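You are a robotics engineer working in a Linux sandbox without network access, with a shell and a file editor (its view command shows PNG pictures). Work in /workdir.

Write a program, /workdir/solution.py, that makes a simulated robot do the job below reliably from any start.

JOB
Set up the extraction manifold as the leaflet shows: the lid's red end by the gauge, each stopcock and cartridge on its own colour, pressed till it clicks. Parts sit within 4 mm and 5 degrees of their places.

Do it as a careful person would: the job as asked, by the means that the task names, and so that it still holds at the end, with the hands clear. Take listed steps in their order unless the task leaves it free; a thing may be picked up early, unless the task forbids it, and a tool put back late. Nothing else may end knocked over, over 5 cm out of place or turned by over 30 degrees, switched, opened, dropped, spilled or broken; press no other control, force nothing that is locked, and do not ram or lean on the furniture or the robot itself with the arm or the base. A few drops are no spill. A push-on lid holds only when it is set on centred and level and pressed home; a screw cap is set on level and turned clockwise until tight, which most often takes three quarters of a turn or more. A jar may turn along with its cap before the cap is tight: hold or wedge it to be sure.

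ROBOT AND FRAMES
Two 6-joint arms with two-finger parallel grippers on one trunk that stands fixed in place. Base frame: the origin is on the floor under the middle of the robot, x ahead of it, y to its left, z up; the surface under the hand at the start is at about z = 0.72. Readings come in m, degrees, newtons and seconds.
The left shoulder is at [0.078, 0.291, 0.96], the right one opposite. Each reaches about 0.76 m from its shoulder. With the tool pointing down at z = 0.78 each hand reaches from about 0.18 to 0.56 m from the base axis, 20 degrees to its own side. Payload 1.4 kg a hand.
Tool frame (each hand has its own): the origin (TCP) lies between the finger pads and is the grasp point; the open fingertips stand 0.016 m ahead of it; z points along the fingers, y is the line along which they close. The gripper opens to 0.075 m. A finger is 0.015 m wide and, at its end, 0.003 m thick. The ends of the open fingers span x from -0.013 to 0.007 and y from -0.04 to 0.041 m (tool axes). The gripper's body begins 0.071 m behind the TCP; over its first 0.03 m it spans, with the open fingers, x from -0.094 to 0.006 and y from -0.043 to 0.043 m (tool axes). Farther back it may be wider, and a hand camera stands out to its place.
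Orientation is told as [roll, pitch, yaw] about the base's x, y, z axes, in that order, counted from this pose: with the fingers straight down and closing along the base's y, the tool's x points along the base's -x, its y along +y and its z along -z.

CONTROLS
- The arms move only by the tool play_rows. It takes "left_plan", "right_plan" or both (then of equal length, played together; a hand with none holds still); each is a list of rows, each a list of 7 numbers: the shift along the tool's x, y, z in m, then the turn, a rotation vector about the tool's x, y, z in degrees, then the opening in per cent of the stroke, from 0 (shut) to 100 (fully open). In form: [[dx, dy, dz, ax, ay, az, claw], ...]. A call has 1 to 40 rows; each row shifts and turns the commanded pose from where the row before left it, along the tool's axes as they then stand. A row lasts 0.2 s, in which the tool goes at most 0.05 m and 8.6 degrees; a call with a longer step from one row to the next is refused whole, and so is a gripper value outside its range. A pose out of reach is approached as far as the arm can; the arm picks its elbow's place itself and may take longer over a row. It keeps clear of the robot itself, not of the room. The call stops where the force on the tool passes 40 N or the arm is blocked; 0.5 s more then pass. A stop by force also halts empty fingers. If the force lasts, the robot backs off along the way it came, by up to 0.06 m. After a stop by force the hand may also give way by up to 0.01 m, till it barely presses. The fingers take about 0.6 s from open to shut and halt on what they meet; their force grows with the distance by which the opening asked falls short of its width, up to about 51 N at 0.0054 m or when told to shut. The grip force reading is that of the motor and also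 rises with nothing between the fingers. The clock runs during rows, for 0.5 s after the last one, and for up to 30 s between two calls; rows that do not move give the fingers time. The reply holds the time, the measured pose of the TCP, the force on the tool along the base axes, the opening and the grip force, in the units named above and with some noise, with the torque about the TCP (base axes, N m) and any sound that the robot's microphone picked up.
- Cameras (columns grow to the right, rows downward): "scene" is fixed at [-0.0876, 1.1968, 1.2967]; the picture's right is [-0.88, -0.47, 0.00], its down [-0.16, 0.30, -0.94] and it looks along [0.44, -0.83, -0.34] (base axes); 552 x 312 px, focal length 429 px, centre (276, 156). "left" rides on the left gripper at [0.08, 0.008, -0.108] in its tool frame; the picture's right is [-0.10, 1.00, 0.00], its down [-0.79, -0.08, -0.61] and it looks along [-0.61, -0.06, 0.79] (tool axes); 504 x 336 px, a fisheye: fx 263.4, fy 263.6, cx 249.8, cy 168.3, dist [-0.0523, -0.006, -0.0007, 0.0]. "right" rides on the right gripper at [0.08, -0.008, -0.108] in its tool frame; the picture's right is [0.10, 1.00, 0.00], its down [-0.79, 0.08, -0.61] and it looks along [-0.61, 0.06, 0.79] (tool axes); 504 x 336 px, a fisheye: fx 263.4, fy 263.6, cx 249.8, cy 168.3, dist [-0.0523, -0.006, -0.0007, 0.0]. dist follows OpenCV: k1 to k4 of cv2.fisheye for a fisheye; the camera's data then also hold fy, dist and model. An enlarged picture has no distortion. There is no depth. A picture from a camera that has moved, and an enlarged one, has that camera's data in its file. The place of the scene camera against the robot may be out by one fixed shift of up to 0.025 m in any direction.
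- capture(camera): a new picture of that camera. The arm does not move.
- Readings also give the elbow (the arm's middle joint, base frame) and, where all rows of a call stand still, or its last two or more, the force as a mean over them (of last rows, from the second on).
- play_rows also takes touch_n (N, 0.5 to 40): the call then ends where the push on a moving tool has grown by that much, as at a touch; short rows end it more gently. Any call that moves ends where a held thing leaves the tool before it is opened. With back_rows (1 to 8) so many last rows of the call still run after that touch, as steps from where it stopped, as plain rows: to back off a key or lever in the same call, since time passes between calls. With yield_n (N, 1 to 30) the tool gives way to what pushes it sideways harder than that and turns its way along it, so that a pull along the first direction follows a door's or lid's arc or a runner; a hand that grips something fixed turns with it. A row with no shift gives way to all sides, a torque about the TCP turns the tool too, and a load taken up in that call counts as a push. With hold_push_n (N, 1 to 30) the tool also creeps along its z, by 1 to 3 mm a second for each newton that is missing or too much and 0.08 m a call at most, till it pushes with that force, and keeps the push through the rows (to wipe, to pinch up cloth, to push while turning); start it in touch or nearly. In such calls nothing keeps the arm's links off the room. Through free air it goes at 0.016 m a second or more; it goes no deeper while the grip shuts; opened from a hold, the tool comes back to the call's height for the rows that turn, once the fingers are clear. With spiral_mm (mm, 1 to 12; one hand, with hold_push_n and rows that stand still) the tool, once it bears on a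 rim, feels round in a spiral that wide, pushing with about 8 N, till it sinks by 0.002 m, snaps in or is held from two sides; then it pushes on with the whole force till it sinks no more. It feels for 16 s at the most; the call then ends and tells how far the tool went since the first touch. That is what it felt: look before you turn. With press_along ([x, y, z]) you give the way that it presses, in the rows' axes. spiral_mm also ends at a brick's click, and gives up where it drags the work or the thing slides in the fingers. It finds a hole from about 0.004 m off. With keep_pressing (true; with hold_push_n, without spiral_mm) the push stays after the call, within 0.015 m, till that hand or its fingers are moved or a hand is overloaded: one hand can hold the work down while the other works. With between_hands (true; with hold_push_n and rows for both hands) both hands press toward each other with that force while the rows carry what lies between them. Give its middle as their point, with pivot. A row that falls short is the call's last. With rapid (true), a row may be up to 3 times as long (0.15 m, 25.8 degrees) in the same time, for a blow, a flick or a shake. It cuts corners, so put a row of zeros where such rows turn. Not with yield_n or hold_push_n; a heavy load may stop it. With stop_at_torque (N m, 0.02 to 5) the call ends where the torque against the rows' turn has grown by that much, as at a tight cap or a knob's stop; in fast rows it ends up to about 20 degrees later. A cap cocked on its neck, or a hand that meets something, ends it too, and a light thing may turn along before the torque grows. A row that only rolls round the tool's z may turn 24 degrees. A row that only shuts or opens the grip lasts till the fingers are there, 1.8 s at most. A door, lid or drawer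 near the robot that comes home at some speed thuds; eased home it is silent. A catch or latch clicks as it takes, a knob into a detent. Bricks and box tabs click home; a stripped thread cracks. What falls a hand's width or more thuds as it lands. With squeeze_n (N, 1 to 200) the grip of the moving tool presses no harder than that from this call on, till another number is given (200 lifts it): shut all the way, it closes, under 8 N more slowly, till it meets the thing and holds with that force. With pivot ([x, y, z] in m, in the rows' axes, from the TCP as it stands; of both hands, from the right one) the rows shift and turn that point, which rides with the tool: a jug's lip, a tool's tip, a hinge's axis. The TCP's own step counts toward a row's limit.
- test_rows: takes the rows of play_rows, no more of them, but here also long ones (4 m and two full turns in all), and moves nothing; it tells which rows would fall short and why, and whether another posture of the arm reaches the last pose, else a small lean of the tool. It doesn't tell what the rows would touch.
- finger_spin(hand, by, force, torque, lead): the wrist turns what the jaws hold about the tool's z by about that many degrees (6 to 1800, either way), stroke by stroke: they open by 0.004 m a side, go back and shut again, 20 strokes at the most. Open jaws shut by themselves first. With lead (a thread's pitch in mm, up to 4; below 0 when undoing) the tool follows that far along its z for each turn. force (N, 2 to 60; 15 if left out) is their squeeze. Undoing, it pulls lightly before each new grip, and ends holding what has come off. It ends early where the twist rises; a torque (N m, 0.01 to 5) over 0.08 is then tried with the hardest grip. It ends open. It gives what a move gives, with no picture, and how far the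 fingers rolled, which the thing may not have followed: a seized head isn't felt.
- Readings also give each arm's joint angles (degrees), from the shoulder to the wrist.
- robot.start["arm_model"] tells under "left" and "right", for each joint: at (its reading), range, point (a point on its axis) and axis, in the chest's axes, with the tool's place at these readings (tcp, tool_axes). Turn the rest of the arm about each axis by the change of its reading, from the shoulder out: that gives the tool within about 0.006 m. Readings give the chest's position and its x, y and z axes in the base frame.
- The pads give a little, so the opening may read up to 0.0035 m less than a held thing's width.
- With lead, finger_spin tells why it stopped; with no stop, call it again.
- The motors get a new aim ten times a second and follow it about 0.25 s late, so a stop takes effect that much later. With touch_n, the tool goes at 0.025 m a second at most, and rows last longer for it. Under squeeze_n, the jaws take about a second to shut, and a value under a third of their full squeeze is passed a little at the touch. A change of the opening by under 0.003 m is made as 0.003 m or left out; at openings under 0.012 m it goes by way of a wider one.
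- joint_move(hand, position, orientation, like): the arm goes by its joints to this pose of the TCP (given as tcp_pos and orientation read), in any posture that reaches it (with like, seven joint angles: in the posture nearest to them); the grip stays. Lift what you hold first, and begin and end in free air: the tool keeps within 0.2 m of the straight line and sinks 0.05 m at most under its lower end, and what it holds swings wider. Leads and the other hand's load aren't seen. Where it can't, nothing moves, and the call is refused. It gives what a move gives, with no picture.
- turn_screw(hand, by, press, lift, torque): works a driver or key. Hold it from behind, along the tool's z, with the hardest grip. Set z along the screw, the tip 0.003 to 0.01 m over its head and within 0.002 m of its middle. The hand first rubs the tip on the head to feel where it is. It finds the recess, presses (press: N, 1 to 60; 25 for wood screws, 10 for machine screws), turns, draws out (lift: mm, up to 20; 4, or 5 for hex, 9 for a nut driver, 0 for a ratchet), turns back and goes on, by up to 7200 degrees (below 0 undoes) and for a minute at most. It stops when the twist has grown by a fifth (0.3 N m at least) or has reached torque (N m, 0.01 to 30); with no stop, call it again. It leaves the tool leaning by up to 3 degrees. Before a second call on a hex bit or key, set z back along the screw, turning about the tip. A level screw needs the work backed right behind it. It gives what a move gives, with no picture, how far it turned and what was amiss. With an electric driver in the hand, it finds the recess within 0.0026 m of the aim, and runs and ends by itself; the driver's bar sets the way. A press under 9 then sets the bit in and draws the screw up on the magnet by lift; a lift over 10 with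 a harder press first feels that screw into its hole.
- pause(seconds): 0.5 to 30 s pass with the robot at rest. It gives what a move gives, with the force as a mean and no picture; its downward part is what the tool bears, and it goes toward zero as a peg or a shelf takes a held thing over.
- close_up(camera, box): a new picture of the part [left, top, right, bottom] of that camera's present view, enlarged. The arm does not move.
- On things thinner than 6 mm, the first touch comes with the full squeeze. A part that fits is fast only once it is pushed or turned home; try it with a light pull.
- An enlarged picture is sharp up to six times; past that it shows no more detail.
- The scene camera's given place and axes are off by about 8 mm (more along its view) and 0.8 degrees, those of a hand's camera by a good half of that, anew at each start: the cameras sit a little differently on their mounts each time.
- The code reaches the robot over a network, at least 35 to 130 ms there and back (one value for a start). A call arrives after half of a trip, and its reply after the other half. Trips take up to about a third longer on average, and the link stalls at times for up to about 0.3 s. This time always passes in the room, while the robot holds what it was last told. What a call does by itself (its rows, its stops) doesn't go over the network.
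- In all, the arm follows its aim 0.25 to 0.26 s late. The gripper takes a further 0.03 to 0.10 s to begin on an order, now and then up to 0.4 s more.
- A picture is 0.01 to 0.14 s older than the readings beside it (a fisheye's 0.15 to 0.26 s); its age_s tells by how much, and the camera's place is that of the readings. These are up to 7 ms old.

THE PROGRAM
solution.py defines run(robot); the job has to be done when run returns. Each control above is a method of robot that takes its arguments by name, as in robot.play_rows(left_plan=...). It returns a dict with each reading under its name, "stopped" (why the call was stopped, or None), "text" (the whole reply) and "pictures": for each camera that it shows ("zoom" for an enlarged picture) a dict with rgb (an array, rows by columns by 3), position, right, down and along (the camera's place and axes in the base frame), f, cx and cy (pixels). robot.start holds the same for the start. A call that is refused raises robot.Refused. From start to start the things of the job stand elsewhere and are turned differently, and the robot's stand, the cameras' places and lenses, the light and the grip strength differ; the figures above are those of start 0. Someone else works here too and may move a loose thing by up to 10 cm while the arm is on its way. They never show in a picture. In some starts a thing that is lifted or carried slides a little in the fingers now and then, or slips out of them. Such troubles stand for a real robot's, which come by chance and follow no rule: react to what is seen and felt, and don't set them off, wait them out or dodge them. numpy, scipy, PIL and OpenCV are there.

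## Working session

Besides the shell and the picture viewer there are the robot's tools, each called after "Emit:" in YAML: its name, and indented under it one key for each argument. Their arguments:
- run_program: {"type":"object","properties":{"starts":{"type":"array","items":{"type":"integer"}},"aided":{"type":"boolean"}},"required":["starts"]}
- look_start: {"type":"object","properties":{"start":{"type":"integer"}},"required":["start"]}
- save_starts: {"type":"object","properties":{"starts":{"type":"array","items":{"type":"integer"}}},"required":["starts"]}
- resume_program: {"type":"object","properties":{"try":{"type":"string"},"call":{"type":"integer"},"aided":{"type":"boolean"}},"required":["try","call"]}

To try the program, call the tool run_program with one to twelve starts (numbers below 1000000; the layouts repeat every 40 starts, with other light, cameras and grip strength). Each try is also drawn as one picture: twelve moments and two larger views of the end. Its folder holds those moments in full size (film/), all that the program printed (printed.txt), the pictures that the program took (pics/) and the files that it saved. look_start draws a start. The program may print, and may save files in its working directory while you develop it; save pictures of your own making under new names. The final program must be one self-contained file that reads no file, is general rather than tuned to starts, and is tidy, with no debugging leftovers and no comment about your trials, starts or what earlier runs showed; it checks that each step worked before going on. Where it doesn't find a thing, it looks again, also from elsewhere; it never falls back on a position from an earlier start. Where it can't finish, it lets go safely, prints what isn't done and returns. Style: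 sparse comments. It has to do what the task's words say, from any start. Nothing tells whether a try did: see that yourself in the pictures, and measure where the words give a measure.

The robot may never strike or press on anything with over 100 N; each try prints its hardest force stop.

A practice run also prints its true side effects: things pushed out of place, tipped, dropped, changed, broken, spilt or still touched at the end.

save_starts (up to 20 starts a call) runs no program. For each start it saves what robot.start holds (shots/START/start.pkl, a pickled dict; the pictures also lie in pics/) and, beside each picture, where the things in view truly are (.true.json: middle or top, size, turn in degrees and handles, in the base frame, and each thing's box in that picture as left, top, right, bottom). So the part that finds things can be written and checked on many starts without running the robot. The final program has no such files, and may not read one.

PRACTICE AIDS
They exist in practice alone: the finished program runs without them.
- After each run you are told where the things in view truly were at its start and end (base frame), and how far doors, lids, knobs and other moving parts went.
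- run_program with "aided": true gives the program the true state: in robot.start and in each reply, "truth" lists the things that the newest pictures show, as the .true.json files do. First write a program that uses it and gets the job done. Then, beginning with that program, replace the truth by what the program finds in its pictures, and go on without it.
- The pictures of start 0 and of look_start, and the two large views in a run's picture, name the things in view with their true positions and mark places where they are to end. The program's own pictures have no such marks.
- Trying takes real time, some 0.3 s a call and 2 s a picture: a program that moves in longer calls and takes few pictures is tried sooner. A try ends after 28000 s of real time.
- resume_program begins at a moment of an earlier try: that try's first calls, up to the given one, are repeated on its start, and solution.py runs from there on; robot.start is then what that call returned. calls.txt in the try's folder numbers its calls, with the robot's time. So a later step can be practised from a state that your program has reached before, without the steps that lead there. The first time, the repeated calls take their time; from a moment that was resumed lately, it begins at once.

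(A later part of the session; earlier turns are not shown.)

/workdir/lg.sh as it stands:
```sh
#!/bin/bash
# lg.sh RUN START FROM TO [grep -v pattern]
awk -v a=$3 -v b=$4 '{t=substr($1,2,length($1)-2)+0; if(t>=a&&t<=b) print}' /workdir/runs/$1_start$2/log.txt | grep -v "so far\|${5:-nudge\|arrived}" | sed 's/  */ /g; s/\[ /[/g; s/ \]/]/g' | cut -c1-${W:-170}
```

Emit:
run_program:
  starts: [0,1,2,3,4,5,6,7,8,9,10,11]

```text
start 0: the program ran to its end; ended at 1436 s after 965 calls; force stops 0; side effects: none; picture: runs/018_start0/film.png
truly, at the start (base frame, m): vacuum tank middle [0.518, 0.132, 0.779], turned 0.0 degrees; vial carrier middle [0.533, 0.354, 0.753], turned -98.0 degrees; collection vial middle [0.32, 0.447, 0.773], turned -79.0 degrees; collection vial middle [0.328, 0.408, 0.773], turned -79.0 degrees; collection vial middle [0.335, 0.369, 0.773], turned -79.0 degrees; collection vial middle [0.343, 0.329, 0.773], turned -79.0 degrees; collection vial middle [0.351, 0.29, 0.773], turned -79.0 degrees; collection vial middle [0.358, 0.251, 0.773], turned -79.0 degrees; manifold lid middle [0.638, -0.128, 0.736], turned 140.0 degrees; red stopcock middle [0.407, -0.112, 0.728], turned -39.0 degrees; orange stopcock middle [0.329, 0.094, 0.728], turned -88.0 degrees; yellow stopcock middle [0.386, -0.321, 0.728], turned 159.0 degrees; green stopcock middle [0.365, -0.105, 0.749], turned -90.0 degrees; blue stopcock middle [0.302, -0.007, 0.728], turned 24.0 degrees; purple stopcock middle [0.413, -0.228, 0.728], turned -49.0 degrees; red cartridge middle [0.468, -0.028, 0.763], turned -89.0 degrees
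truly, at the end (base frame, m): vacuum tank middle [0.518, 0.132, 0.779], turned 0.0 degrees; vial carrier middle [0.526, 0.145, 0.762], turned -179.0 degrees; collection vial middle [0.614, 0.146, 0.78], turned -133.0 degrees; collection vial middle [0.579, 0.145, 0.78], turned -119.0 degrees; collection vial middle [0.544, 0.144, 0.78], turned -111.0 degrees; collection vial middle [0.51, 0.145, 0.78], turned -104.0 degrees; collection vial middle [0.475, 0.144, 0.78], turned -97.0 degrees; collection vial middle [0.438, 0.145, 0.78], turned -90.0 degrees; manifold lid middle [0.529, 0.143, 0.846], turned 1.0 degrees; red stopcock middle [0.441, 0.139, 0.874], turned 1.0 degrees; orange stopcock middle [0.476, 0.14, 0.874], turned -14.0 degrees; yellow stopcock middle [0.511, 0.14, 0.874], turned 1.0 degrees; green stopcock middle [0.546, 0.14, 0.874], turned 0.0 degrees; blue stopcock middle [0.581, 0.141, 0.874], turned 0.0 degrees; purple stopcock middle [0.616, 0.141, 0.874], turned 2.0 degrees; red cartridge middle [0.441, 0.142, 0.922], turned -60.0 degrees
DONE 1436

start 1: the program ran to its end; ended at 1317 s after 903 calls; force stops 0; side effects: none; picture: runs/018_start1/film.png
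truly, at the start (base frame, m): vacuum tank middle [0.473, 0.193, 0.779], turned -180.0 degrees; vial carrier middle [0.553, 0.501, 0.753], turned 106.0 degrees; collection vial middle [0.425, 0.564, 0.773], turned -107.0 degrees; collection vial middle [0.414, 0.525, 0.773], turned -107.0 degrees; collection vial middle [0.402, 0.487, 0.773], turned -107.0 degrees; collection vial middle [0.391, 0.449, 0.773], turned -107.0 degrees; collection vial middle [0.379, 0.41, 0.773], turned -107.0 degrees; collection vial middle [0.368, 0.372, 0.773], turned -107.0 degrees; manifold lid middle [0.682, -0.005, 0.736], turned -91.0 degrees; red stopcock middle [0.28, -0.011, 0.728], turned -67.0 degrees; orange stopcock middle [0.292, 0.133, 0.728], turned -108.0 degrees; yellow stopcock middle [0.305, -0.068, 0.728], turned 48.0 degrees; green stopcock middle [0.33, -0.006, 0.728], turned 140.0 degrees; blue stopcock middle [0.299, 0.077, 0.726], turned 27.0 degrees; purple stopcock middle [0.286, -0.156, 0.726], turned 38.0 degrees; red cartridge middle [0.471, 0.001, 0.763], turned -88.0 degrees
truly, at the end (base frame, m): vacuum tank middle [0.473, 0.193, 0.779], turned -180.0 degrees; vial carrier middle [0.461, 0.18, 0.762], turned 0.0 degrees; collection vial middle [0.549, 0.179, 0.78], turned -158.0 degrees; collection vial middle [0.478, 0.18, 0.78], turned -149.0 degrees; collection vial middle [0.513, 0.181, 0.78], turned -150.0 degrees; collection vial middle [0.444, 0.179, 0.78], turned -135.0 degrees; collection vial middle [0.408, 0.179, 0.78], turned -135.0 degrees; collection vial middle [0.373, 0.179, 0.78], turned -134.0 degrees; manifold lid middle [0.464, 0.181, 0.846], turned -179.0 degrees; red stopcock middle [0.551, 0.185, 0.874], turned -179.0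 degrees; orange stopcock middle [0.516, 0.184, 0.874], turned -180.0 degrees; yellow stopcock middle [0.481, 0.184, 0.874], turned -178.0 degrees; green stopcock middle [0.446, 0.184, 0.874], turned -180.0 degrees; blue stopcock middle [0.411, 0.183, 0.874], turned -179.0 degrees; purple stopcock middle [0.376, 0.183, 0.874], turned -179.0 degrees; red cartridge middle [0.551, 0.182, 0.922], turned 167.0 degrees
DONE 1317

start 2: the program ran to its end; ended at 1500 s after 1003 calls; force stops 0; side effects: none; picture: runs/018_start2/film.png
truly, at the start (base frame, m): vacuum tank middle [0.429, 0.156, 0.779], turned 175.0 degrees; vial carrier middle [0.544, 0.439, 0.753], turned 88.0 degrees; collection vial middle [0.347, 0.463, 0.773], turned -59.0 degrees; collection vial middle [0.367, 0.428, 0.773], turned -59.0 degrees; collection vial middle [0.387, 0.394, 0.773], turned -59.0 degrees; collection vial middle [0.408, 0.36, 0.773], turned -59.0 degrees; collection vial middle [0.428, 0.325, 0.773], turned -59.0 degrees; collection vial middle [0.449, 0.291, 0.773], turned -59.0 degrees; manifold lid middle [0.64, -0.184, 0.736], turned -168.0 degrees; red stopcock middle [0.365, -0.145, 0.749], turned -90.0 degrees; orange stopcock middle [0.308, 0.046, 0.728], turned -74.0 degrees; yellow stopcock middle [0.334, -0.31, 0.728], turned 29.0 degrees; green stopcock middle [0.297, -0.037, 0.728], turned 64.0 degrees; blue stopcock middle [0.365, -0.065, 0.749], turned -90.0 degrees; purple stopcock middle [0.316, -0.223, 0.728], turned -61.0 degrees; red cartridge middle [0.474, -0.084, 0.763], turned -93.0 degrees
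truly, at the end (base frame, m): vacuum tank middle [0.429, 0.156, 0.779], turned 175.0 degrees; vial carrier middle [0.417, 0.147, 0.762], turned -5.0 degrees; collection vial middle [0.503, 0.14, 0.78], turned -94.0 degrees; collection vial middle [0.469, 0.143, 0.78], turned -103.0 degrees; collection vial middle [0.33, 0.155, 0.78], turned -103.0 degrees; collection vial middle [0.434, 0.146, 0.78], turned -88.0 degrees; collection vial middle [0.399, 0.149, 0.78], turned -87.0 degrees; collection vial middle [0.364, 0.153, 0.78], turned -86.0 degrees; manifold lid middle [0.419, 0.145, 0.846], turned 175.0 degrees; red stopcock middle [0.507, 0.14, 0.874], turned 175.0 degrees; orange stopcock middle [0.472, 0.143, 0.874], turned 177.0 degrees; yellow stopcock middle [0.437, 0.146, 0.874], turned 175.0 degrees; green stopcock middle [0.402, 0.149, 0.874], turned 176.0 degrees; blue stopcock middle [0.367, 0.152, 0.874], turned 176.0 degrees; purple stopcock middle [0.332, 0.154, 0.874], turned 176.0 degrees; red cartridge middle [0.507, 0.138, 0.922], turned -74.0 degrees
DONE 1500

start 3: the program ran to its end; ended at 1508 s after 1002 calls; force stops 0; side effects: none; picture: runs/018_start3/film.png
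truly, at the start (base frame, m): vacuum tank middle [0.44, 0.241, 0.779], turned 162.0 degrees; vial carrier middle [0.544, 0.522, 0.753], turned -90.0 degrees; collection vial middle [0.421, 0.654, 0.773], turned -94.0 degrees; collection vial middle [0.418, 0.614, 0.773], turned -94.0 degrees; collection vial middle [0.415, 0.574, 0.773], turned -94.0 degrees; collection vial middle [0.412, 0.534, 0.773], turned -94.0 degrees; collection vial middle [0.41, 0.494, 0.773], turned -94.0 degrees; collection vial middle [0.407, 0.454, 0.773], turned -94.0 degrees; manifold lid middle [0.647, -0.073, 0.736], turned -8.0 degrees; red stopcock middle [0.32, -0.039, 0.728], turned 124.0 degrees; orange stopcock middle [0.327, 0.106, 0.728], turned -20.0 degrees; yellow stopcock middle [0.364, -0.187, 0.728], turned 87.0 degrees; green stopcock middle [0.403, -0.012, 0.728], turned -169.0 degrees; blue stopcock middle [0.308, 0.027, 0.726], turned -52.0 degrees; purple stopcock middle [0.307, -0.137, 0.726], turned 49.0 degrees; red cartridge middle [0.428, 0.037, 0.729], turned -83.0 degrees
truly, at the end (base frame, m): vacuum tank middle [0.44, 0.241, 0.779], turned 162.0 degrees; vial carrier middle [0.427, 0.233, 0.762], turned 163.0 degrees; collection vial middle [0.343, 0.258, 0.78], turned -152.0 degrees; collection vial middle [0.511, 0.206, 0.78], turned -160.0 degrees; collection vial middle [0.477, 0.217, 0.78], turned -152.0 degrees; collection vial middle [0.444, 0.227, 0.78], turned -144.0 degrees; collection vial middle [0.41, 0.238, 0.78], turned -137.0 degrees; collection vial middle [0.376, 0.248, 0.78], turned -116.0 degrees; manifold lid middle [0.427, 0.233, 0.846], turned 162.0 degrees; red stopcock middle [0.511, 0.209, 0.874], turned 163.0 degrees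; orange stopcock middle [0.475, 0.215, 0.874], turned -42.0 degrees; yellow stopcock middle [0.442, 0.229, 0.874], turned -129.0 degrees; green stopcock middle [0.411, 0.241, 0.874], turned 163.0 degrees; blue stopcock middle [0.378, 0.252, 0.874], turned 162.0 degrees; purple stopcock middle [0.345, 0.262, 0.874], turned 161.0 degrees; red cartridge middle [0.51, 0.206, 0.922], turned -78.0 degrees
DONE 1508

start 4: the program ran to its end; ended at 1476 s after 1006 calls; force stops 0; side effects: none; picture: runs/018_start4/film.png
truly, at the start (base frame, m): vacuum tank middle [0.474, 0.153, 0.779], turned 177.0 degrees; vial carrier middle [0.554, 0.471, 0.753], turned -104.0 degrees; collection vial middle [0.417, 0.496, 0.773], turned -107.0 degrees; collection vial middle [0.405, 0.458, 0.773], turned -107.0 degrees; collection vial middle [0.393, 0.42, 0.773], turned -107.0 degrees; collection vial middle [0.381, 0.382, 0.773], turned -107.0 degrees; collection vial middle [0.369, 0.343, 0.773], turned -107.0 degrees; collection vial middle [0.358, 0.305, 0.773], turned -107.0 degrees; manifold lid middle [0.659, -0.153, 0.736], turned 4.0 degrees; red stopcock middle [0.329, -0.2, 0.726], turned -44.0 degrees; orange stopcock middle [0.401, -0.059, 0.726], turned -169.0 degrees; yellow stopcock middle [0.357, -0.303, 0.728], turned -83.0 degrees; green stopcock middle [0.384, 0.022, 0.728], turned -18.0 degrees; blue stopcock middle [0.303, 0.025, 0.726], turned 128.0 degrees; purple stopcock middle [0.365, -0.185, 0.749], turned -90.0 degrees; red cartridge middle [0.463, -0.085, 0.763], turned -90.0 degrees
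truly, at the end (base frame, m): vacuum tank middle [0.474, 0.153, 0.779], turned 177.0 degrees; vial carrier middle [0.461, 0.144, 0.762], turned 177.0 degrees; collection vial middle [0.548, 0.139, 0.78], turned -145.0 degrees; collection vial middle [0.513, 0.142, 0.78], turned -145.0 degrees; collection vial middle [0.478, 0.142, 0.78], turned -145.0 degrees; collection vial middle [0.443, 0.146, 0.78], turned -129.0 degrees; collection vial middle [0.408, 0.147, 0.78], turned -130.0 degrees; collection vial middle [0.373, 0.149, 0.78], turned -131.0 degrees; manifold lid middle [0.463, 0.144, 0.846], turned 177.0 degrees; red stopcock middle [0.551, 0.142, 0.874], turned 177.0 degrees; orange stopcock middle [0.516, 0.144, 0.874], turned 176.0 degrees; yellow stopcock middle [0.481, 0.146, 0.874], turned 177.0 degrees; green stopcock middle [0.446, 0.148, 0.874], turned 177.0 degrees; blue stopcock middle [0.411, 0.149, 0.874], turned 177.0 degrees; purple stopcock middle [0.376, 0.151, 0.874], turned 178.0 degrees; red cartridge middle [0.551, 0.139, 0.922], turned -59.0 degrees
DONE 1476

start 5: the program ran to its end; ended at 1531 s after 1057 calls; force stops 0; side effects: none; picture: runs/018_start5/film.png
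truly, at the start (base frame, m): vacuum tank middle [0.471, 0.17, 0.779], turned -10.0 degrees; vial carrier middle [0.605, 0.505, 0.753], turned -78.0 degrees; collection vial middle [0.48, 0.49, 0.773], turned -108.0 degrees; collection vial middle [0.468, 0.452, 0.773], turned -108.0 degrees; collection vial middle [0.455, 0.414, 0.773], turned -108.0 degrees; collection vial middle [0.443, 0.376, 0.773], turned -108.0 degrees; collection vial middle [0.43, 0.338, 0.773], turned -108.0 degrees; collection vial middle [0.418, 0.3, 0.773], turned -108.0 degrees; manifold lid middle [0.62, -0.194, 0.736], turned -71.0 degrees; red stopcock middle [0.326, -0.148, 0.726], turned -16.0 degrees; orange stopcock middle [0.335, 0.048, 0.728], turned 91.0 degrees; yellow stopcock middle [0.459, -0.316, 0.728], turned 2.0 degrees; green stopcock middle [0.365, -0.105, 0.749], turned -90.0 degrees; blue stopcock middle [0.295, -0.03, 0.728], turned -149.0 degrees; purple stopcock middle [0.261, -0.192, 0.726], turned 108.0 degrees; red cartridge middle [0.418, -0.087, 0.729], turned -93.0 degrees
truly, at the end (base frame, m): vacuum tank middle [0.471, 0.17, 0.779], turned -10.0 degrees; vial carrier middle [0.48, 0.173, 0.757], turned 170.0 degrees; collection vial middle [0.48, 0.49, 0.773], turned -108.0 degrees; collection vial middle [0.468, 0.452, 0.773], turned -108.0 degrees; collection vial middle [0.455, 0.414, 0.773], turned -110.0 degrees; collection vial middle [0.444, 0.375, 0.773], turned -110.0 degrees; collection vial middle [0.43, 0.339, 0.773], turned -117.0 degrees; collection vial middle [0.418, 0.299, 0.773], turned -113.0 degrees; manifold lid middle [0.62, -0.194, 0.736], turned -71.0 degrees; red stopcock middle [0.326, -0.148, 0.726], turned -16.0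 degrees; orange stopcock middle [0.335, 0.048, 0.728], turned 91.0 degrees; yellow stopcock middle [0.459, -0.316, 0.728], turned 2.0 degrees; green stopcock middle [0.365, -0.105, 0.749], turned -90.0 degrees; blue stopcock middle [0.295, -0.03, 0.728], turned -149.0 degrees; purple stopcock middle [0.261, -0.192, 0.726], turned 108.0 degrees; red cartridge middle [0.418, -0.087, 0.729], turned -93.0 degrees
CAP vial 518
CAP vial 846
CAP vial 1180
CAP vial 1482
EXC ValueError('could not broadcast input array from shape (6,6) into shape (0,0)') after [1530] arrived [ 0.27  0.03 -0.07  0.03 -0.23  0.44]

start 6: the program ran to its end; ended at 2004 s after 1286 calls; force stops 0; side effects: spe cartridge red on the floor; picture: runs/018_start6/film.png
truly, at the start (base frame, m): vacuum tank middle [0.562, 0.094, 0.779], turned 91.0 degrees; vial carrier middle [0.586, 0.396, 0.753], turned 97.0 degrees; collection vial middle [0.395, 0.442, 0.773], turned -78.0 degrees; collection vial middle [0.404, 0.403, 0.773], turned -78.0 degrees; collection vial middle [0.412, 0.364, 0.773], turned -78.0 degrees; collection vial middle [0.421, 0.325, 0.773], turned -78.0 degrees; collection vial middle [0.429, 0.286, 0.773], turned -78.0 degrees; collection vial middle [0.437, 0.246, 0.773], turned -78.0 degrees; manifold lid middle [0.659, -0.206, 0.736], turned -99.0 degrees; red stopcock middle [0.356, -0.187, 0.728], turned -43.0 degrees; orange stopcock middle [0.367, 0.038, 0.726], turned -68.0 degrees; yellow stopcock middle [0.356, -0.311, 0.728], turned 110.0 degrees; green stopcock middle [0.415, -0.155, 0.749], turned -90.0 degrees; blue stopcock middle [0.415, -0.115, 0.749], turned -90.0 degrees; purple stopcock middle [0.405, -0.303, 0.726],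 turned 86.0 degrees; red cartridge middle [0.52, -0.12, 0.763], turned -87.0 degrees
truly, at the end (base frame, m): vacuum tank middle [0.562, 0.094, 0.779], turned 91.0 degrees; vial carrier middle [0.551, 0.105, 0.762], turned 90.0 degrees; collection vial middle [0.552, 0.052, 0.78], turned -126.0 degrees; collection vial middle [0.551, 0.193, 0.78], turned -97.0 degrees; collection vial middle [0.551, 0.158, 0.78], turned -97.0 degrees; collection vial middle [0.551, 0.123, 0.78], turned -104.0 degrees; collection vial middle [0.551, 0.088, 0.78], turned -97.0 degrees; collection vial middle [0.552, 0.018, 0.78], turned -90.0 degrees; manifold lid middle [0.551, 0.105, 0.846], turned 91.0 degrees; red stopcock middle [0.555, 0.017, 0.874], turned 89.0 degrees; orange stopcock middle [0.554, 0.052, 0.874], turned 91.0 degrees; yellow stopcock middle [0.552, 0.09, 0.874], turned 156.0 degrees; green stopcock middle [0.554, 0.122, 0.874], turned 93.0 degrees; blue stopcock middle [0.553, 0.157, 0.874], turned 89.0 degrees; purple stopcock middle [0.553, 0.192, 0.874], turned 91.0 degrees; orange cartridge middle [0.552, 0.052, 0.922], turned -119.0 degrees
CAP red cartridge 2004
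EXC TimeoutError('limit') after [2004] CAP red cartridge

start 7: the program ran to its end; ended at 1576 s after 1139 calls; force stops 0; side effects: none; picture: runs/018_start7/film.png
truly, at the start (base frame, m): vacuum tank middle [0.448, 0.201, 0.779], turned 1.0 degrees; vial carrier middle [0.564, 0.427, 0.753], turned -96.0 degrees; collection vial middle [0.426, 0.541, 0.773], turned -92.0 degrees; collection vial middle [0.424, 0.501, 0.773], turned -92.0 degrees; collection vial middle [0.423, 0.462, 0.773], turned -92.0 degrees; collection vial middle [0.421, 0.422, 0.773], turned -92.0 degrees; collection vial middle [0.419, 0.382, 0.773], turned -92.0 degrees; collection vial middle [0.417, 0.342, 0.773], turned -92.0 degrees; manifold lid middle [0.652, -0.129, 0.736], turned -155.0 degrees; red stopcock middle [0.294, -0.15, 0.728], turned -27.0 degrees; orange stopcock middle [0.403, 0.041, 0.726], turned -46.0 degrees; yellow stopcock middle [0.336, -0.248, 0.726], turned -126.0 degrees; green stopcock middle [0.365, -0.105, 0.749], turned -90.0 degrees; blue stopcock middle [0.505, 0.046, 0.728], turned 44.0 degrees; purple stopcock middle [0.365, -0.185, 0.749], turned -90.0 degrees; red cartridge middle [0.48, -0.052, 0.763], turned -90.0 degrees
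truly, at the end (base frame, m): vacuum tank middle [0.448, 0.202, 0.779], turned 0.0 degrees; vial carrier middle [0.457, 0.214, 0.762], turned -179.0 degrees; collection vial middle [0.51, 0.215, 0.78], turned -133.0 degrees; collection vial middle [0.545, 0.216, 0.78], turned -128.0 degrees; collection vial middle [0.37, 0.212, 0.78], turned -127.0 degrees; collection vial middle [0.475, 0.215, 0.78], turned -110.0 degrees; collection vial middle [0.44, 0.213, 0.78], turned -112.0 degrees; collection vial middle [0.405, 0.213, 0.78], turned -104.0 degrees; manifold lid middle [0.457, 0.214, 0.846], turned 0.0 degrees; red stopcock middle [0.37, 0.21, 0.874], turned 1.0 degrees; orange stopcock middle [0.405, 0.21, 0.874], turned 0.0 degrees; yellow stopcock middle [0.44, 0.211, 0.874], turned 1.0 degrees; green stopcock middle [0.475, 0.211, 0.874], turned 1.0 degrees; blue stopcock middle [0.51, 0.211, 0.874], turned 0.0 degrees; purple stopcock middle [0.545, 0.212, 0.874], turned 2.0 degrees; red cartridge middle [0.37, 0.213, 0.922], turned -52.0 degrees
DONE 1576

start 8: the program ran to its end; ended at 200 s after 110 calls; force stops 0; side effects: none; picture: runs/018_start8/film.png
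truly, at the start (base frame, m): vacuum tank middle [0.597, -0.048, 0.779], turned 94.0 degrees; vial carrier middle [0.56, 0.324, 0.753], turned 16.0 degrees; collection vial middle [0.376, 0.308, 0.773], turned -89.0 degrees; collection vial middle [0.377, 0.268, 0.773], turned -89.0 degrees; collection vial middle [0.378, 0.228, 0.773], turned -89.0 degrees; collection vial middle [0.378, 0.188, 0.773], turned -89.0 degrees; collection vial middle [0.379, 0.148, 0.773], turned -89.0 degrees; collection vial middle [0.379, 0.108, 0.773], turned -89.0 degrees; manifold lid middle [0.7, -0.388, 0.736], turned -85.0 degrees; red stopcock middle [0.368, -0.349, 0.728], turned -34.0 degrees; orange stopcock middle [0.383, -0.158, 0.728], turned -61.0 degrees; yellow stopcock middle [0.415, -0.425, 0.749], turned -90.0 degrees; green stopcock middle [0.372, -0.309, 0.728], turned -48.0 degrees; blue stopcock middle [0.345, -0.263, 0.728], turned 74.0 degrees; purple stopcock middle [0.363, -0.47, 0.726], turned 35.0 degrees; red cartridge middle [0.516, -0.273, 0.763], turned -96.0 degrees
truly, at the end (base frame, m): vacuum tank middle [0.597, -0.048, 0.779], turned 94.0 degrees; vial carrier middle [0.491, 0.369, 0.753], turned 1.0 degrees; collection vial middle [0.376, 0.307, 0.773], turned -89.0 degrees; collection vial middle [0.377, 0.267, 0.773], turned -89.0 degrees; collection vial middle [0.378, 0.227, 0.773], turned -89.0 degrees; collection vial middle [0.378, 0.188, 0.773], turned -89.0 degrees; collection vial middle [0.379, 0.148, 0.773], turned -89.0 degrees; collection vial middle [0.379, 0.108, 0.773], turned -89.0 degrees; manifold lid middle [0.7, -0.388, 0.736], turned -85.0 degrees; red stopcock middle [0.368, -0.349, 0.728], turned -34.0 degrees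; orange stopcock middle [0.383, -0.158, 0.728], turned -61.0 degrees; yellow stopcock middle [0.415, -0.425, 0.749], turned -90.0 degrees; green stopcock middle [0.372, -0.309, 0.728], turned -48.0 degrees; blue stopcock middle [0.345, -0.263, 0.728], turned 74.0 degrees; purple stopcock middle [0.363, -0.47, 0.726], turned 35.0 degrees; red cartridge middle [0.516, -0.273, 0.763], turned -96.0 degrees
FAILED not in place: carrier
DONE 200

start 9: the program ran to its end; ended at 1772 s after 1202 calls; force stops 1, the hardest at 40 N; side effects: none; picture: runs/018_start9/film.png
truly, at the start (base frame, m): vacuum tank middle [0.507, -0.055, 0.779], turned -90.0 degrees; vial carrier middle [0.556, 0.214, 0.753], turned -81.0 degrees; collection vial middle [0.312, 0.306, 0.773], turned -93.0 degrees; collection vial middle [0.309, 0.266, 0.773], turned -93.0 degrees; collection vial middle [0.307, 0.226, 0.773], turned -93.0 degrees; collection vial middle [0.305, 0.186, 0.773], turned -93.0 degrees; collection vial middle [0.303, 0.146, 0.773], turned -93.0 degrees; collection vial middle [0.3, 0.106, 0.773], turned -93.0 degrees; manifold lid middle [0.683, -0.378, 0.736], turned 90.0 degrees; red stopcock middle [0.335, -0.328, 0.726], turned -3.0 degrees; orange stopcock middle [0.346, -0.071, 0.726], turned 66.0 degrees; yellow stopcock middle [0.393, -0.516, 0.728], turned -86.0 degrees; green stopcock middle [0.403, -0.308, 0.726], turned 151.0 degrees; blue stopcock middle [0.408, -0.159, 0.726], turned 48.0 degrees; purple stopcock middle [0.365, -0.385, 0.749], turned -90.0 degrees; red cartridge middle [0.517, -0.307, 0.729], turned -15.0 degrees
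truly, at the end (base frame, m): vacuum tank middle [0.502, -0.047, 0.779], turned -89.0 degrees; vial carrier middle [0.513, -0.057, 0.762], turned -89.0 degrees; collection vial middle [0.511, 0.03, 0.78], turned -150.0 degrees; collection vial middle [0.515, -0.144, 0.78], turned -164.0 degrees; collection vial middle [0.512, -0.004, 0.78], turned -135.0 degrees; collection vial middle [0.513, -0.039, 0.78], turned -135.0 degrees; collection vial middle [0.513, -0.074, 0.78], turned -135.0 degrees; collection vial middle [0.514, -0.11, 0.78], turned -126.0 degrees; manifold lid middle [0.514, -0.056, 0.846], turned -89.0 degrees; red stopcock middle [0.509, 0.031, 0.874], turned -89.0 degrees; orange stopcock middle [0.51, -0.004, 0.874], turned -88.0 degrees; yellow stopcock middle [0.511, -0.039, 0.874], turned -89.0 degrees; green stopcock middle [0.511, -0.074, 0.874], turned -89.0 degrees; blue stopcock middle [0.512, -0.109, 0.874], turned -88.0 degrees; purple stopcock middle [0.513, -0.144, 0.874], turned -90.0 degrees; red cartridge middle [0.512, 0.031, 0.922], turned 113.0 degrees
DONE 1772

start 10: the program ran to its end; ended at 1259 s after 886 calls; force stops 0; side effects: none; picture: runs/018_start10/film.png
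truly, at the start (base frame, m): vacuum tank middle [0.452, 0.254, 0.779], turned -173.0 degrees; vial carrier middle [0.536, 0.53, 0.753], turned -89.0 degrees; collection vial middle [0.419, 0.634, 0.773], turned -99.0 degrees; collection vial middle [0.413, 0.594, 0.773], turned -99.0 degrees; collection vial middle [0.406, 0.555, 0.773], turned -99.0 degrees; collection vial middle [0.4, 0.515, 0.773], turned -99.0 degrees; collection vial middle [0.394, 0.476, 0.773], turned -99.0 degrees; collection vial middle [0.387, 0.437, 0.773], turned -99.0 degrees; manifold lid middle [0.623, -0.095, 0.736], turned -53.0 degrees; red stopcock middle [0.305, -0.075, 0.728], turned 143.0 degrees; orange stopcock middle [0.301, 0.115, 0.728], turned 28.0 degrees; yellow stopcock middle [0.311, -0.152, 0.728], turned -149.0 degrees; green stopcock middle [0.311, -0.005, 0.728], turned 26.0 degrees; blue stopcock middle [0.365, 0.035, 0.749], turned -90.0 degrees; purple stopcock middle [0.328, -0.077, 0.728], turned 153.0 degrees; red cartridge middle [0.463, 0.015, 0.763], turned -90.0 degrees
truly, at the end (base frame, m): vacuum tank middle [0.452, 0.254, 0.779], turned -173.0 degrees; vial carrier middle [0.442, 0.241, 0.762], turned -174.0 degrees; collection vial middle [0.495, 0.246, 0.78], turned -137.0 degrees; collection vial middle [0.529, 0.25, 0.78], turned -151.0 degrees; collection vial middle [0.355, 0.232, 0.78], turned -128.0 degrees; collection vial middle [0.459, 0.244, 0.78], turned -129.0 degrees; collection vial middle [0.425, 0.239, 0.78], turned -129.0 degrees; collection vial middle [0.39, 0.235, 0.78], turned -131.0 degrees; manifold lid middle [0.444, 0.241, 0.846], turned -173.0 degrees; red stopcock middle [0.531, 0.255, 0.874], turned -171.0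 degrees; orange stopcock middle [0.494, 0.246, 0.874], turned -52.0 degrees; yellow stopcock middle [0.461, 0.246, 0.874], turned -173.0 degrees; green stopcock middle [0.427, 0.242, 0.874], turned -171.0 degrees; blue stopcock middle [0.392, 0.238, 0.874], turned -173.0 degrees; purple stopcock middle [0.357, 0.233, 0.874], turned -171.0 degrees; red cartridge middle [0.531, 0.252, 0.922], turned -51.0 degrees
DONE 1259

start 11: the program ran to its end; ended at 1423 s after 1019 calls; force stops 1, the hardest at 40 N; side effects: none; picture: runs/018_start11/film.png
truly, at the start (base frame, m): vacuum tank middle [0.477, 0.175, 0.779], turned 180.0 degrees; vial carrier middle [0.59, 0.512, 0.753], turned 78.0 degrees; collection vial middle [0.419, 0.543, 0.773], turned -118.0 degrees; collection vial middle [0.401, 0.507, 0.773], turned -118.0 degrees; collection vial middle [0.382, 0.472, 0.773], turned -118.0 degrees; collection vial middle [0.363, 0.436, 0.773], turned -118.0 degrees; collection vial middle [0.345, 0.401, 0.773], turned -118.0 degrees; collection vial middle [0.326, 0.366, 0.773], turned -118.0 degrees; manifold lid middle [0.627, -0.103, 0.736], turned -111.0 degrees; red stopcock middle [0.417, -0.024, 0.728], turned -147.0 degrees; orange stopcock middle [0.365, 0.075, 0.749], turned -90.0 degrees; yellow stopcock middle [0.367, -0.088, 0.749], turned -21.0 degrees; green stopcock middle [0.285, -0.033, 0.728], turned -172.0 degrees; blue stopcock middle [0.296, 0.091, 0.728], turned -163.0 degrees; purple stopcock middle [0.418, -0.11, 0.728], turned 29.0 degrees; red cartridge middle [0.484, 0.027, 0.763], turned -91.0 degrees
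truly, at the end (base frame, m): vacuum tank middle [0.476, 0.175, 0.779], turned -180.0 degrees; vial carrier middle [0.464, 0.165, 0.762], turned 0.0 degrees; collection vial middle [0.55, 0.166, 0.78], turned -173.0 degrees; collection vial middle [0.376, 0.165, 0.78], turned -156.0 degrees; collection vial middle [0.411, 0.164, 0.78], turned -135.0 degrees; collection vial middle [0.446, 0.165, 0.78], turned -135.0 degrees; collection vial middle [0.481, 0.165, 0.78], turned -157.0 degrees; collection vial middle [0.516, 0.166, 0.78], turned -149.0 degrees; manifold lid middle [0.465, 0.164, 0.846], turned 180.0 degrees; red stopcock middle [0.552, 0.167, 0.874], turned 179.0 degrees; orange stopcock middle [0.517, 0.167, 0.874], turned 179.0 degrees; yellow stopcock middle [0.484, 0.166, 0.874], turned 150.0 degrees; green stopcock middle [0.447, 0.167, 0.874], turned 180.0 degrees; blue stopcock middle [0.412, 0.167, 0.874], turned -179.0 degrees; purple stopcock middle [0.377, 0.167, 0.874], turned 180.0 degrees; red cartridge middle [0.552, 0.164, 0.922], turned -65.0 degrees
DONE 1423
```

```bash
cd /workdir; W=1100 python3 sm.py 018
```

```text
S0: |c02@40 l20^.*OK |v06@96 l0^.*OK |v06@139 l15^.*OK |v06@180 l15^.*OK |v06@220 l30^.*OK |v06@263 l30^.*OK |v06@304 l30^.*OK |l02@350 r50^ l10^,,,,,,,,,,,,*OK |rs06@477 [can't be reached] |os06@477 r-180^ l70^.* l15^.OK |ys06@599 r70^.* l15^.OK |gs06@693 l30^.OK |bs06@742 r70^.* l30^..OK |ps06@847 r90^.* l62^. <stopped in row 4 (left hand)>OK |rs06@956 [can't be reached] |rs47@956 r105^ r62 r70^.* l15^...OK |rc06@1102 l-50^.OK |oc06@1150 r80^.OK |yc06@1200 l-30^.OK |gc06@1256 r70^. <stopped in row 4 (right hand>OK |bc06@1304 l-42^.OK |pc06@1359 l-42^.OK END@1436 cpu95
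S1: |c02@38 l20^.*OK |v06@91 l0^.*OK |v06@135 l0^.*OK |v06@171 l0^.*OK |v06@218 l15^.*OK |v06@252 l15^.*OK |v06@288 l30^..*OK |l02@338 [can't be reached] |l02@338 [can't be reached] |l43@338 [can't be reached]? r55^,,,,*OK |rs06@439 r90^.* l30^.OK |os06@520 l-180^ l70^.* l30^.OK |ys06@636 r70 <right hand out of reach, app>^.* l30^.OK |gs06@720 l70^.* l30 [is not where it was]? l30 [is not where it was]? l15^.OK |bs06@847 l70^.* l45 l15^.OK |ps06@926 r70^.* l15^.OK |rc06@1007 l-42^.OK |oc06@1056 l-60^.OK |yc06@1098 l-90^ l-42^.OK |gc06@1164 r70^. <stopped in row 4 (right hand>OK |bc06@1215 l-60^.OK |pc06@1263 l-42^.OK END@1317 cpu102
S2: |c02@39 l10^.*OK |v06@91 l15^.*OK |v06@132 l15^.*OK |v06@170 l15^.*OK |v06@202 l15^.*OK |v06@234 l15^.*OK |v06@268 l15^.*OK |l02@309 r40^,,,,*OK |rs06@365 l30^.OK |os06@421 r105^ r70^.* l45 l15^.OK |ys06@525 r70^.* l15^.* l15^.OK |gs06@662 r90^. [is not where it was]??? l30 [is not where it was]??? l15 l30 [is not where it was]??? l15 [is not where it was]??? l0^.OK |bs06@947 l0^.OK |ps06@984 r-180^ l55 l70^...* l45^.OK |rc06@1148 l-30^.OK |oc06@1197 r80^. <stopped in row 4 (right hand>OK |yc06@1241 r105^ l-42^. <left hand out of reach, appr>OK |gc06@1315 r62^..OK |bc06@1377 r-30^ <left hand out of reach, appr> <the right forearm leant on s> <left hand out of reach, appr> <right hand out of reach, app>.. <right hand out of reach, app>OK |pc06@1437 l-42^. <left hand out of reach, appr>OK END@1500 cpu123
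S3: |c02@41 l20 [is not where it was]? l0^....*OK |v06@136 l0^.*OK |v06@175 l15^.*OK |v06@225 l30^.*OK |v06@263 l30^.*OK |v06@315 l30^.*OK |v06@355 l15^.*OK |l02@406 r50^ l0^,,,,*OK |rs06@490 l70^.* l30^..OK |os06@600 l-180^ l-60 r70^.* l30^.OK |ys06@735 l-60^ [fingers did not close ] l-60 [is not where it was]? l-60^.* l30 l0^.OK |gs06@879 r-60^ l62^.OK |bs06@967 l80^.* l30^.OK |ps06@1062 r70^.* l30 l0^.OK |rc06@1159 l-60^.OK |oc06@1201 l-42^. <left hand out of reach, appr>OK |yc06@1246 l-50^.OK |gc06@1296 r70^ <left hand out of reach, appr>.OK |bc06@1362 r-42^.* l-30^.OK |pc06@1449 l-30^..OK END@1508 cpu101
S4: |c02@39 l20^..*OK |v06@101 l0^.*OK |v06@146 l0^.*OK |v06@185 l0^.*OK |v06@228 l15^.*OK |v06@270 l15^.*OK |v06@308 l30^.*OK |l02@347 r40^ l0^,,,,*OK |rs06@433 r-50^.* l30^.OK |os06@532 l-75^ r70^.* l30^.OK |ys06@658 r80^.* l30^.OK |gs06@746 r-180^ [fingers did not close ] r-180^ [fingers did not close ] [can't be reached] |bs06@794 r-180^ l62 [is not where it was]? l70^.* l30^.OK |ps06@927 l30^.OK |gs06@975 [can't be reached] |gs47@975 [can't be reached]? l-75^ r70^. [is not where it was]? l0^.OK |rc06@1148 l-30^.OK |oc06@1198 r70^.OK |yc06@1242 r-60^ l62^..OK |gc06@1326 r90^.OK |bc06@1372 l-42^.OK |pc06@1423 r-50^.OK END@1476 cpu108
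S5: |c02@40 [can't be reached] |c02@40 [can't be reached] |c43@40 l10^...... <stopped in row 11 (left hand> [left fingers]????OK |v06@212 l15^ [is not where it was]???????????. [did not go right down].* l45^ [is not where it was]?.* |v06@544??????????? l15^ [is not where it was]???????????.* |v06@880 l15^... [did not go right down]............ [did not go in].* l15 |v06@1182 l15^............ [did not go in] [is not where it was]??????.* |v06@1502?? !!ValueError: could not broadcast input array from shape (6,6) into shape (0,0) END@1530 cpu119
S6: |c02@41 l-20^ l40^ <stopped in row 4 (left hand)> [left fingers]? l40^ l40^.*OK |v06@180 l30^.*OK |v06@234 l30^.*OK |v06@272 l30^.*OK |v06@319 l15^.*OK |v06@365 l15^.*OK |v06@404 l30^..*OK |l02@460 r40^ l40^,,,,*OK |rs06@548 l90^.* l45^.OK |os06@647 l70^.* l30^.OK |ys06@740 r-180^ l70 l80^.* l30^.OK |gs06@858 r0^.* l30^.OK |bs06@950 r15^.* l30^.OK |ps06@1038 r80^..* l30^.OK |rc06@1156 r-50^ <heard: thud> l62 [is not where it was]????? [is nowhere to be seen] |oc06@1330 r-60^ l62^.OK |yc06@1413 l-42^.OK |gc06@1468 r70^. <stopped in row 4 (right hand>OK |bc06@1536 r80^. <stopped in row 4 (right hand> <stopped in row 7 (right hand>OK |pc06@1592 l-50^.OK |rc06@1639????? [is nowhere to be seen] |rc47@1771????? [is nowhere to be seen] |rc35@1902???? !!    raise TimeoutError('limit') !!TimeoutError: limit END@2004 cpu124
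S7: |c02@39 l10^............ [did not go in].*OK |v06@221 l0^..*OK |v06@274 l0^.*OK |v06@320 l0^.*OK |v06@354 l0^.*OK |v06@400 l15^.*OK |v06@440 l15^.*OK |l02@472 r40^ l0^,,,,*OK |rs06@558 r80^.* l0^.OK |os06@650 r-50 [is not where it was]? [can't be reached] |ys06@675 r70^.* l0^.OK |gs06@781 l15^....OK |bs06@863 r80^.* l15^.OK |ps06@959 l30^.OK |os06@1011 [can't be reached] |os47@1011 [can't be reached]? l62^.* l0^.OK |rc06@1128 l-42^.OK |oc06@1170 r-42^.* l-50^.OK |yc06@1273 l-30^.OK |gc06@1321 r-42^.* l-42^.OK |bc06@1410 l-42^.OK |pc06@1474 r-42^.* l-42^.OK END@1576 cpu104
S8: |c02@38 [can't be reached] |c02@38 [can't be reached] |c43@38 [can't be reached] <left hand out of reach, appr>? [can't be reached]? [can't be reached] |c32@112 [can't be reached]? [can't be reached]? [can't be reached]? [can't be reached] END@200 cpu30
S9: |c02@39 l40^..*OK |v06@111 r30^.*OK |v06@170 r30^.*OK |v06@219 r30^.*OK |v06@272 r30^.*OK |v06@327 r45^.*OK |v06@380 l30^.*OK |l02@427 [can't be reached] |l02@427 [can't be reached] |l43@427 [can't be reached]? r30^,,,,,,,,,,,,,,,, [did not go in],,,,,,,,*OK |rs06@590 r70^..* l30^.OK |os06@701 r90^.* l30^.* l55 l30^..OK |ys06@841 r70^.* r30^.OK |gs06@932 r90^.* r45^.OK |bs06@1022 l132^ r-50^ r-50^ r-50^.* r15^...OK |ps06@1248 r15^.OK |rc06@1285 r-60^. <right hand out of reach, app>OK |oc06@1330 r-60 <stopped in row 2 (right hand>^ [fingers did not close ] r-60 [is not where it was]? r-60^.OK |yc06@1418 r62^.OK |gc06@1473 r-50^ [fingers did not close ] r-50 [is not where it was]? r-50^ [fingers did not close ] r-50^ [fingers did not close ] r-50^.OK |bc06@1590 r-30 [is not where it was]? r-42^.OK |pc06@1651 [can't be reached] |pc06@1651 [can't be reached] |pc47@1651 [can't be reached] |pc35@1651 r90 [is not where it was]? r90^.......OK END@1772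 cpu126
S10: |c02@38 l10^.*OK |v06@90 l0^.*OK |v06@130 l0^.*OK |v06@176 l0^.*OK |v06@209 l0^.*OK |v06@247 l30^.*OK |v06@283 l30^.*OK |l02@323 l50^ <stopped in row 7 (left hand)> l0^,,,,*OK |rs06@420 l80^.* l30^.OK |os06@512 r90^.* l30^.OK |ys06@608 r70^.* l15^.OK |gs06@696 r70^.* l0^.OK |bs06@785 l0^.OK |ps06@824 l80^ l70^.* l45^.OK |rc06@933 l-42^.OK |oc06@979 l-42^.OK |yc06@1027 l80^..OK |gc06@1079 r-42^.* l-42^.OK |bc06@1162 l-42^.OK |pc06@1202 l-42^.OK END@1259 cpu85
S11: |c02@39 l20^........... [is not where it was]? l10^ [fingers did not close ] l10^ [fingers did not close ] <stopped in row 2 (left hand)> l10^.*OK |v06@284 l15^.*OK |v06@331 l15^.*OK |v06@374 l0^.*OK |v06@418 l0^.*OK |v06@460 l15^.*OK |v06@503 l30^.*OK |l02@545 r50^,,,,*OK |rs06@601 r90^.* l30^.* l30^.OK |os06@730 l-15^.OK |ys06@774 l30^.OK |gs06@849 l80^.* l30^.OK |bs06@943 l70^..* l30^. <left hand out of reach, appr>OK |ps06@1042 l-60^.* l0^.OK |rc06@1128 l-50^.OK |oc06@1170 l-60^.OK |yc06@1220 l-42^.OK |gc06@1272 l-42^.OK |bc06@1320 l-42^.OK |pc06@1362 l-42^.OK END@1423 cpu104
```

```bash
cd /workdir
./lg.sh 018 5 38 215 "nudge\|arrived\|travel\|watch\|anchored" | cut -c1-130; ./lg.sh 018 7 50 130 "nudge\|arrived\|travel\|watch\|anchored" | cut -c1-130
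```

```text
[40] things 24
[40] CHECKPOINT survey call 33 cpu 12 wall 103
[40] == carrier 0 2.6
[40] STUCK the carrier can't be reached
[40] == carrier 0 2.6
[40] STUCK the carrier can't be reached
[40] == carrier 4 3.38
[40] leg left 3.161 tilt 10 [-3.63 3.25 70.89] w0.032 to tank [0.48 0.19 0.73]
[56] fit1 spot carrier q0.82 [-0.46 -1.17 0.7] [-0.03 -0.15 0.08]
[58] fit2 spot carrier q0.84 0.84/297 0.84/325 [1.31 0.44 0.6] [0.1 -0.2 -0.07]
[62] aimed 3 [-1.04 -0.75] [-0.25 0.43 0.03]
[63] aimed 0 [0.01 -1.23] [-0.11 0.25 0.03]
[68] shut 0.0333 [-0.02 -0. -5.24] 0.03117
[70] fit3 hold carrier q0.53 [1.94 6.54 -6.47] [3.33 0.89 2.25]
[70] seat 0.3331 tank 0 0
[84] fit4 sight carrier q0.31 0.27/841 0.46/231 [0.8 -0.13 -1.13] [-0.23 -0.21 0.32]
[84] fit4 sight tank q0.46 0.61/110 0.03/32 [0.43 2.08 -1.25] [-0.24 -0.22 -0.43]
[88] aimed 3 [0.42 0.38] [0.51 -0.25 0.19]
[90] dipped [-0.09 -0.54 -0.56]
[92] PECK carrier tank 0 [0.81 -0.95 -3.2]
[93] fit5 sight carrier q0.34 0.31/836 0.49/186 [-1.87 0.04 1.04] [-1.52 2.73 0.14]
[93] fit5 sight tank q0.47 0.47/159 0.52/59 [11.03 -6.07 -3.34] [0.32 -0.55 0.81]
[97] aimed 3 [0.05 -0.93] [-0.19 0.23 -0.34]
[97] fit6 sight carrier q0.32 0.32/835 0.35/227 [0.45 -0.29 -0.75] [-0.43 0.87 0.29]
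[97] fit6 sight tank q0.65 0.69/86 [2.18 -2.33 -4.9] [-0.78 0.1 -0.12]
[99] aimed 1 [0.29 0.45] [-0.04 0.2 0.03]
[101] dipped [7.34 -4.56 6.34]
[103] PECK carrier tank 1 [8.21 -5.29 5.93]
[103] fit7 sight carrier q0.30 0.26/873 0.49/184 [-3.49 1.07 1.01] [-0.3 1.37 -1.2]
[103] fit7 sight tank q0.46 0.56/153 0.01/30 [-9.89 3.37 -5.78] [-0.41 0.3 0.12]
[109] aimed 5 [-8.21 4.3] [0.33 0.22 0.27]
[110] dipped [17.78 -8.17 11.34]
[112] PECK carrier tank 2 [17.33 -8.07 11.61]
[112] fit8 sight carrier q0.36 0.33/877 0.48/228 [3.36 -1.15 -1.51] [-1.82 -6.52 0.58]
[112] fit8 sight tank q0.43 0.51/154 0.10/33 [3.22 1.39 5.9] [-0.22 -0.47 0.1]
[118] aimed 5 [-13.44 5.65] [0.4 0.45 0.2]
[119] dipped [14.23 -9.61 5.45]
[121] PECK carrier tank 3 [14. -9.64 5.46]
[121] fit9 sight carrier q0.34 0.31/883 0.49/185 [-3.22 1.01 1.21] [-0.24 0.84 -1.24]
[121] fit9 sight tank q0.37 0.44/197 0.02/32 [0.2 6.18 4.18] [0.24 0.34 -0.63]
[127] aimed 5 [-5.5 10.86] [1.62 0.14 -0.03]
[128] dipped [10.49 -11.17 2.04]
[129] PECK carrier tank 4 [10.3 -11.36 1.85]
[130] fit10 sight carrier q0.34 0.30/877 0.54/197 [3.08 -1.13 -0.39] [-2.35 -6.7 0.75]
[130] fit10 sight tank q0.47 0.57/154 0.02/30 [-1.07 -4.96 -4.99] [-0.07 -0.31 0.98]
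[136] aimed 5 [-1.3 0.29] [-0.14 -0.39 -0.25]
[136] fit11 sight carrier q0.40 0.38/847 0.54/171 [-2.54 0.02 4.14] [-2.7 -2.54 -1.03]
[136] fit11 sight tank q0.48 0.57/182 0.01/31 [-3.1 0.12 5.01] [0.25 0.55 -1.97]
[142] aimed 4 [-0.05 -0.02] [-0.77 0.21 -0.42]
[143] dipped [-2.68 -4.93 -3.33]
[144] PECK carrier tank 5 [-1.81 -4.56 -8.41]
[147] SAYS stopped in row 11 (left hand): the held thing left the tool; the commanded pose is now the measured one
[147] TROUBLE the carrier left the fingers [0.48 0.18 0.8]
[162] fit12 search carrier q0.33 0.31/316 0.31/258 0.46/103 [1.27 5.7 -31.63] [0.6 -3.98 -179.]
[182] fit13 search carrier q0.39 0.55/47 0.44/122 0.36/336 [-4.3 2.11 -41.09] [0.98 0.4 0.67]
[195] fit14 search carrier q0.35 0.47/36 0.52/29 0.30/188 [-2.33 8.65 -33.54] [0.92 -4.9 -179.4]
[212] fit15 search carrier q0.50 0.34/203 0.95/78 [-2.81 5.07 -32.63] [0.72 -4.8 -179.26]
[212] CHECKPOINT carrier call 141 cpu 28 wall 304
[212] == vial 0 6
[212] leg left 0.2626 tilt 15 [-1.51 5.64 92.11] w0.016 to carrier [0.53 0.18 0.74]
[56] fit1 spot carrier q0.78 [4.89 2.76 3.06] [0.22 -0.31 0.16]
[57] fit2 spot carrier q0.64 0.53/307 0.78/244 [-1.81 -1.71 -3.21] [-0.01 0.17 -0.05]
[60] aimed 2 [-0.72 -0.46] [0.02 0.42 -0.09]
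[63] aimed 2 [0.43 -0.22] [0.15 -0. -0.11]
[66] shut 0.0317 [0.02 -0. 0.66] -0.1496
[68] fit3 hold carrier q0.73 [-0.42 -0.78 0.42] [0.03 0.01 -0.49]
[68] seat 0.397 tank 0 0
[80] fit4 sight carrier q0.84 0.86/848 0.79/199 [0.51 0.1 -0.48] [0.18 -0.17 0.23]
[80] fit4 sight tank q0.54 0.55/99 0.59/31 [-0.88 -1.83 1.32] [-0.18 -0.55 0.09]
[84] aimed 3 [0.91 0.53] [-0.02 -0.24 0.01]
[84] fit5 sight carrier q0.83 0.85/818 0.78/199 [-0.74 -0.04 0.72] [0.03 0.1 -0.09]
[84] fit5 sight tank q0.58 0.53/155 0.76/63 [0.24 -0.05 1.54] [-0.35 0.16 -0.17]
[86] aimed 1 [-0.83 0.33] [-0.39 0.39 0.54]
[87] dipped [2.62 -1.08 -1.94]
[88] PECK carrier tank 0 [5.94 1.33 -5.63]
[90] fit6 sight carrier q0.83 0.84/860 0.78/200 [0.65 -0.02 -0.43] [0.04 -0.27 0.13]
[90] fit6 sight tank q0.61 0.56/116 0.79/49 [0.1 1.99 0.2] [-0.62 0.34 0.34]
[94] aimed 3 [0.07 0.32] [0.31 0.04 0.14]
[94] fit7 sight carrier q0.85 0.87/821 0.79/198 [0.18 -0.03 -0.23] [-0.06 0.04 0.01]
[94] fit7 sight tank q0.63 0.60/121 0.85/32 [0.89 -0.52 -2.18] [0.06 -0.25 -0.44]
[97] aimed 3 [0.18 0.49] [0.57 -0.43 0.3]
[99] dipped [1.31 -2.36 -1.23]
[101] PECK carrier tank 1 [1.48 -2.7 -2.51]
[102] fit8 sight carrier q0.84 0.86/843 0.78/198 [0.04 0.02 0.] [-0.03 -0.04 0.02]
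[102] fit8 sight tank q0.59 0.55/128 0.84/31 [-0.57 0.48 0.21] [0.18 0.02 -0.09]
[108] aimed 5 [-2.61 0.67] [0.04 1.04 -0.22]
[110] dipped [6.38 -1.42 -2.28]
[111] PECK carrier tank 2 [14.65 0.25 -5.66]
[112] fit9 sight carrier q0.83 0.84/872 0.77/198 [-0.05 -0.02 0.23] [0.05 -0.17 0.04]
[112] fit9 sight tank q0.58 0.52/115 0.75/59 [-0.42 0.07 2.08] [-0.38 0.19 0.14]
[118] aimed 5 [-0.46 -0.32] [0.03 -0.11 -0.16]
[118] fit10 sight carrier q0.83 0.85/808 0.80/198 [0.03 0.04 -0.26] [-0. 0.16 0.03]
[118] fit10 sight tank q0.58 0.54/162 0.86/32 [1.54 1.21 -3.22] [0.71 -0.34 0.01]
[123] aimed 4 [0.31 -0.65] [-0.53 -0.52 -0.05]
[124] dipped [-3.49 0.23 -0.12]
[126] PECK carrier tank 3 [-3.45 1.76 -0.19]
[127] fit11 sight carrier q0.84 0.85/829 0.80/200 [-0.2 -0.02 0.28] [-0.01 0.06 0.01]
[127] fit11 sight tank q0.55 0.51/148 0.70/63 [-1.23 -0.85 2.64] [-0.33 0.26 0.41]
```

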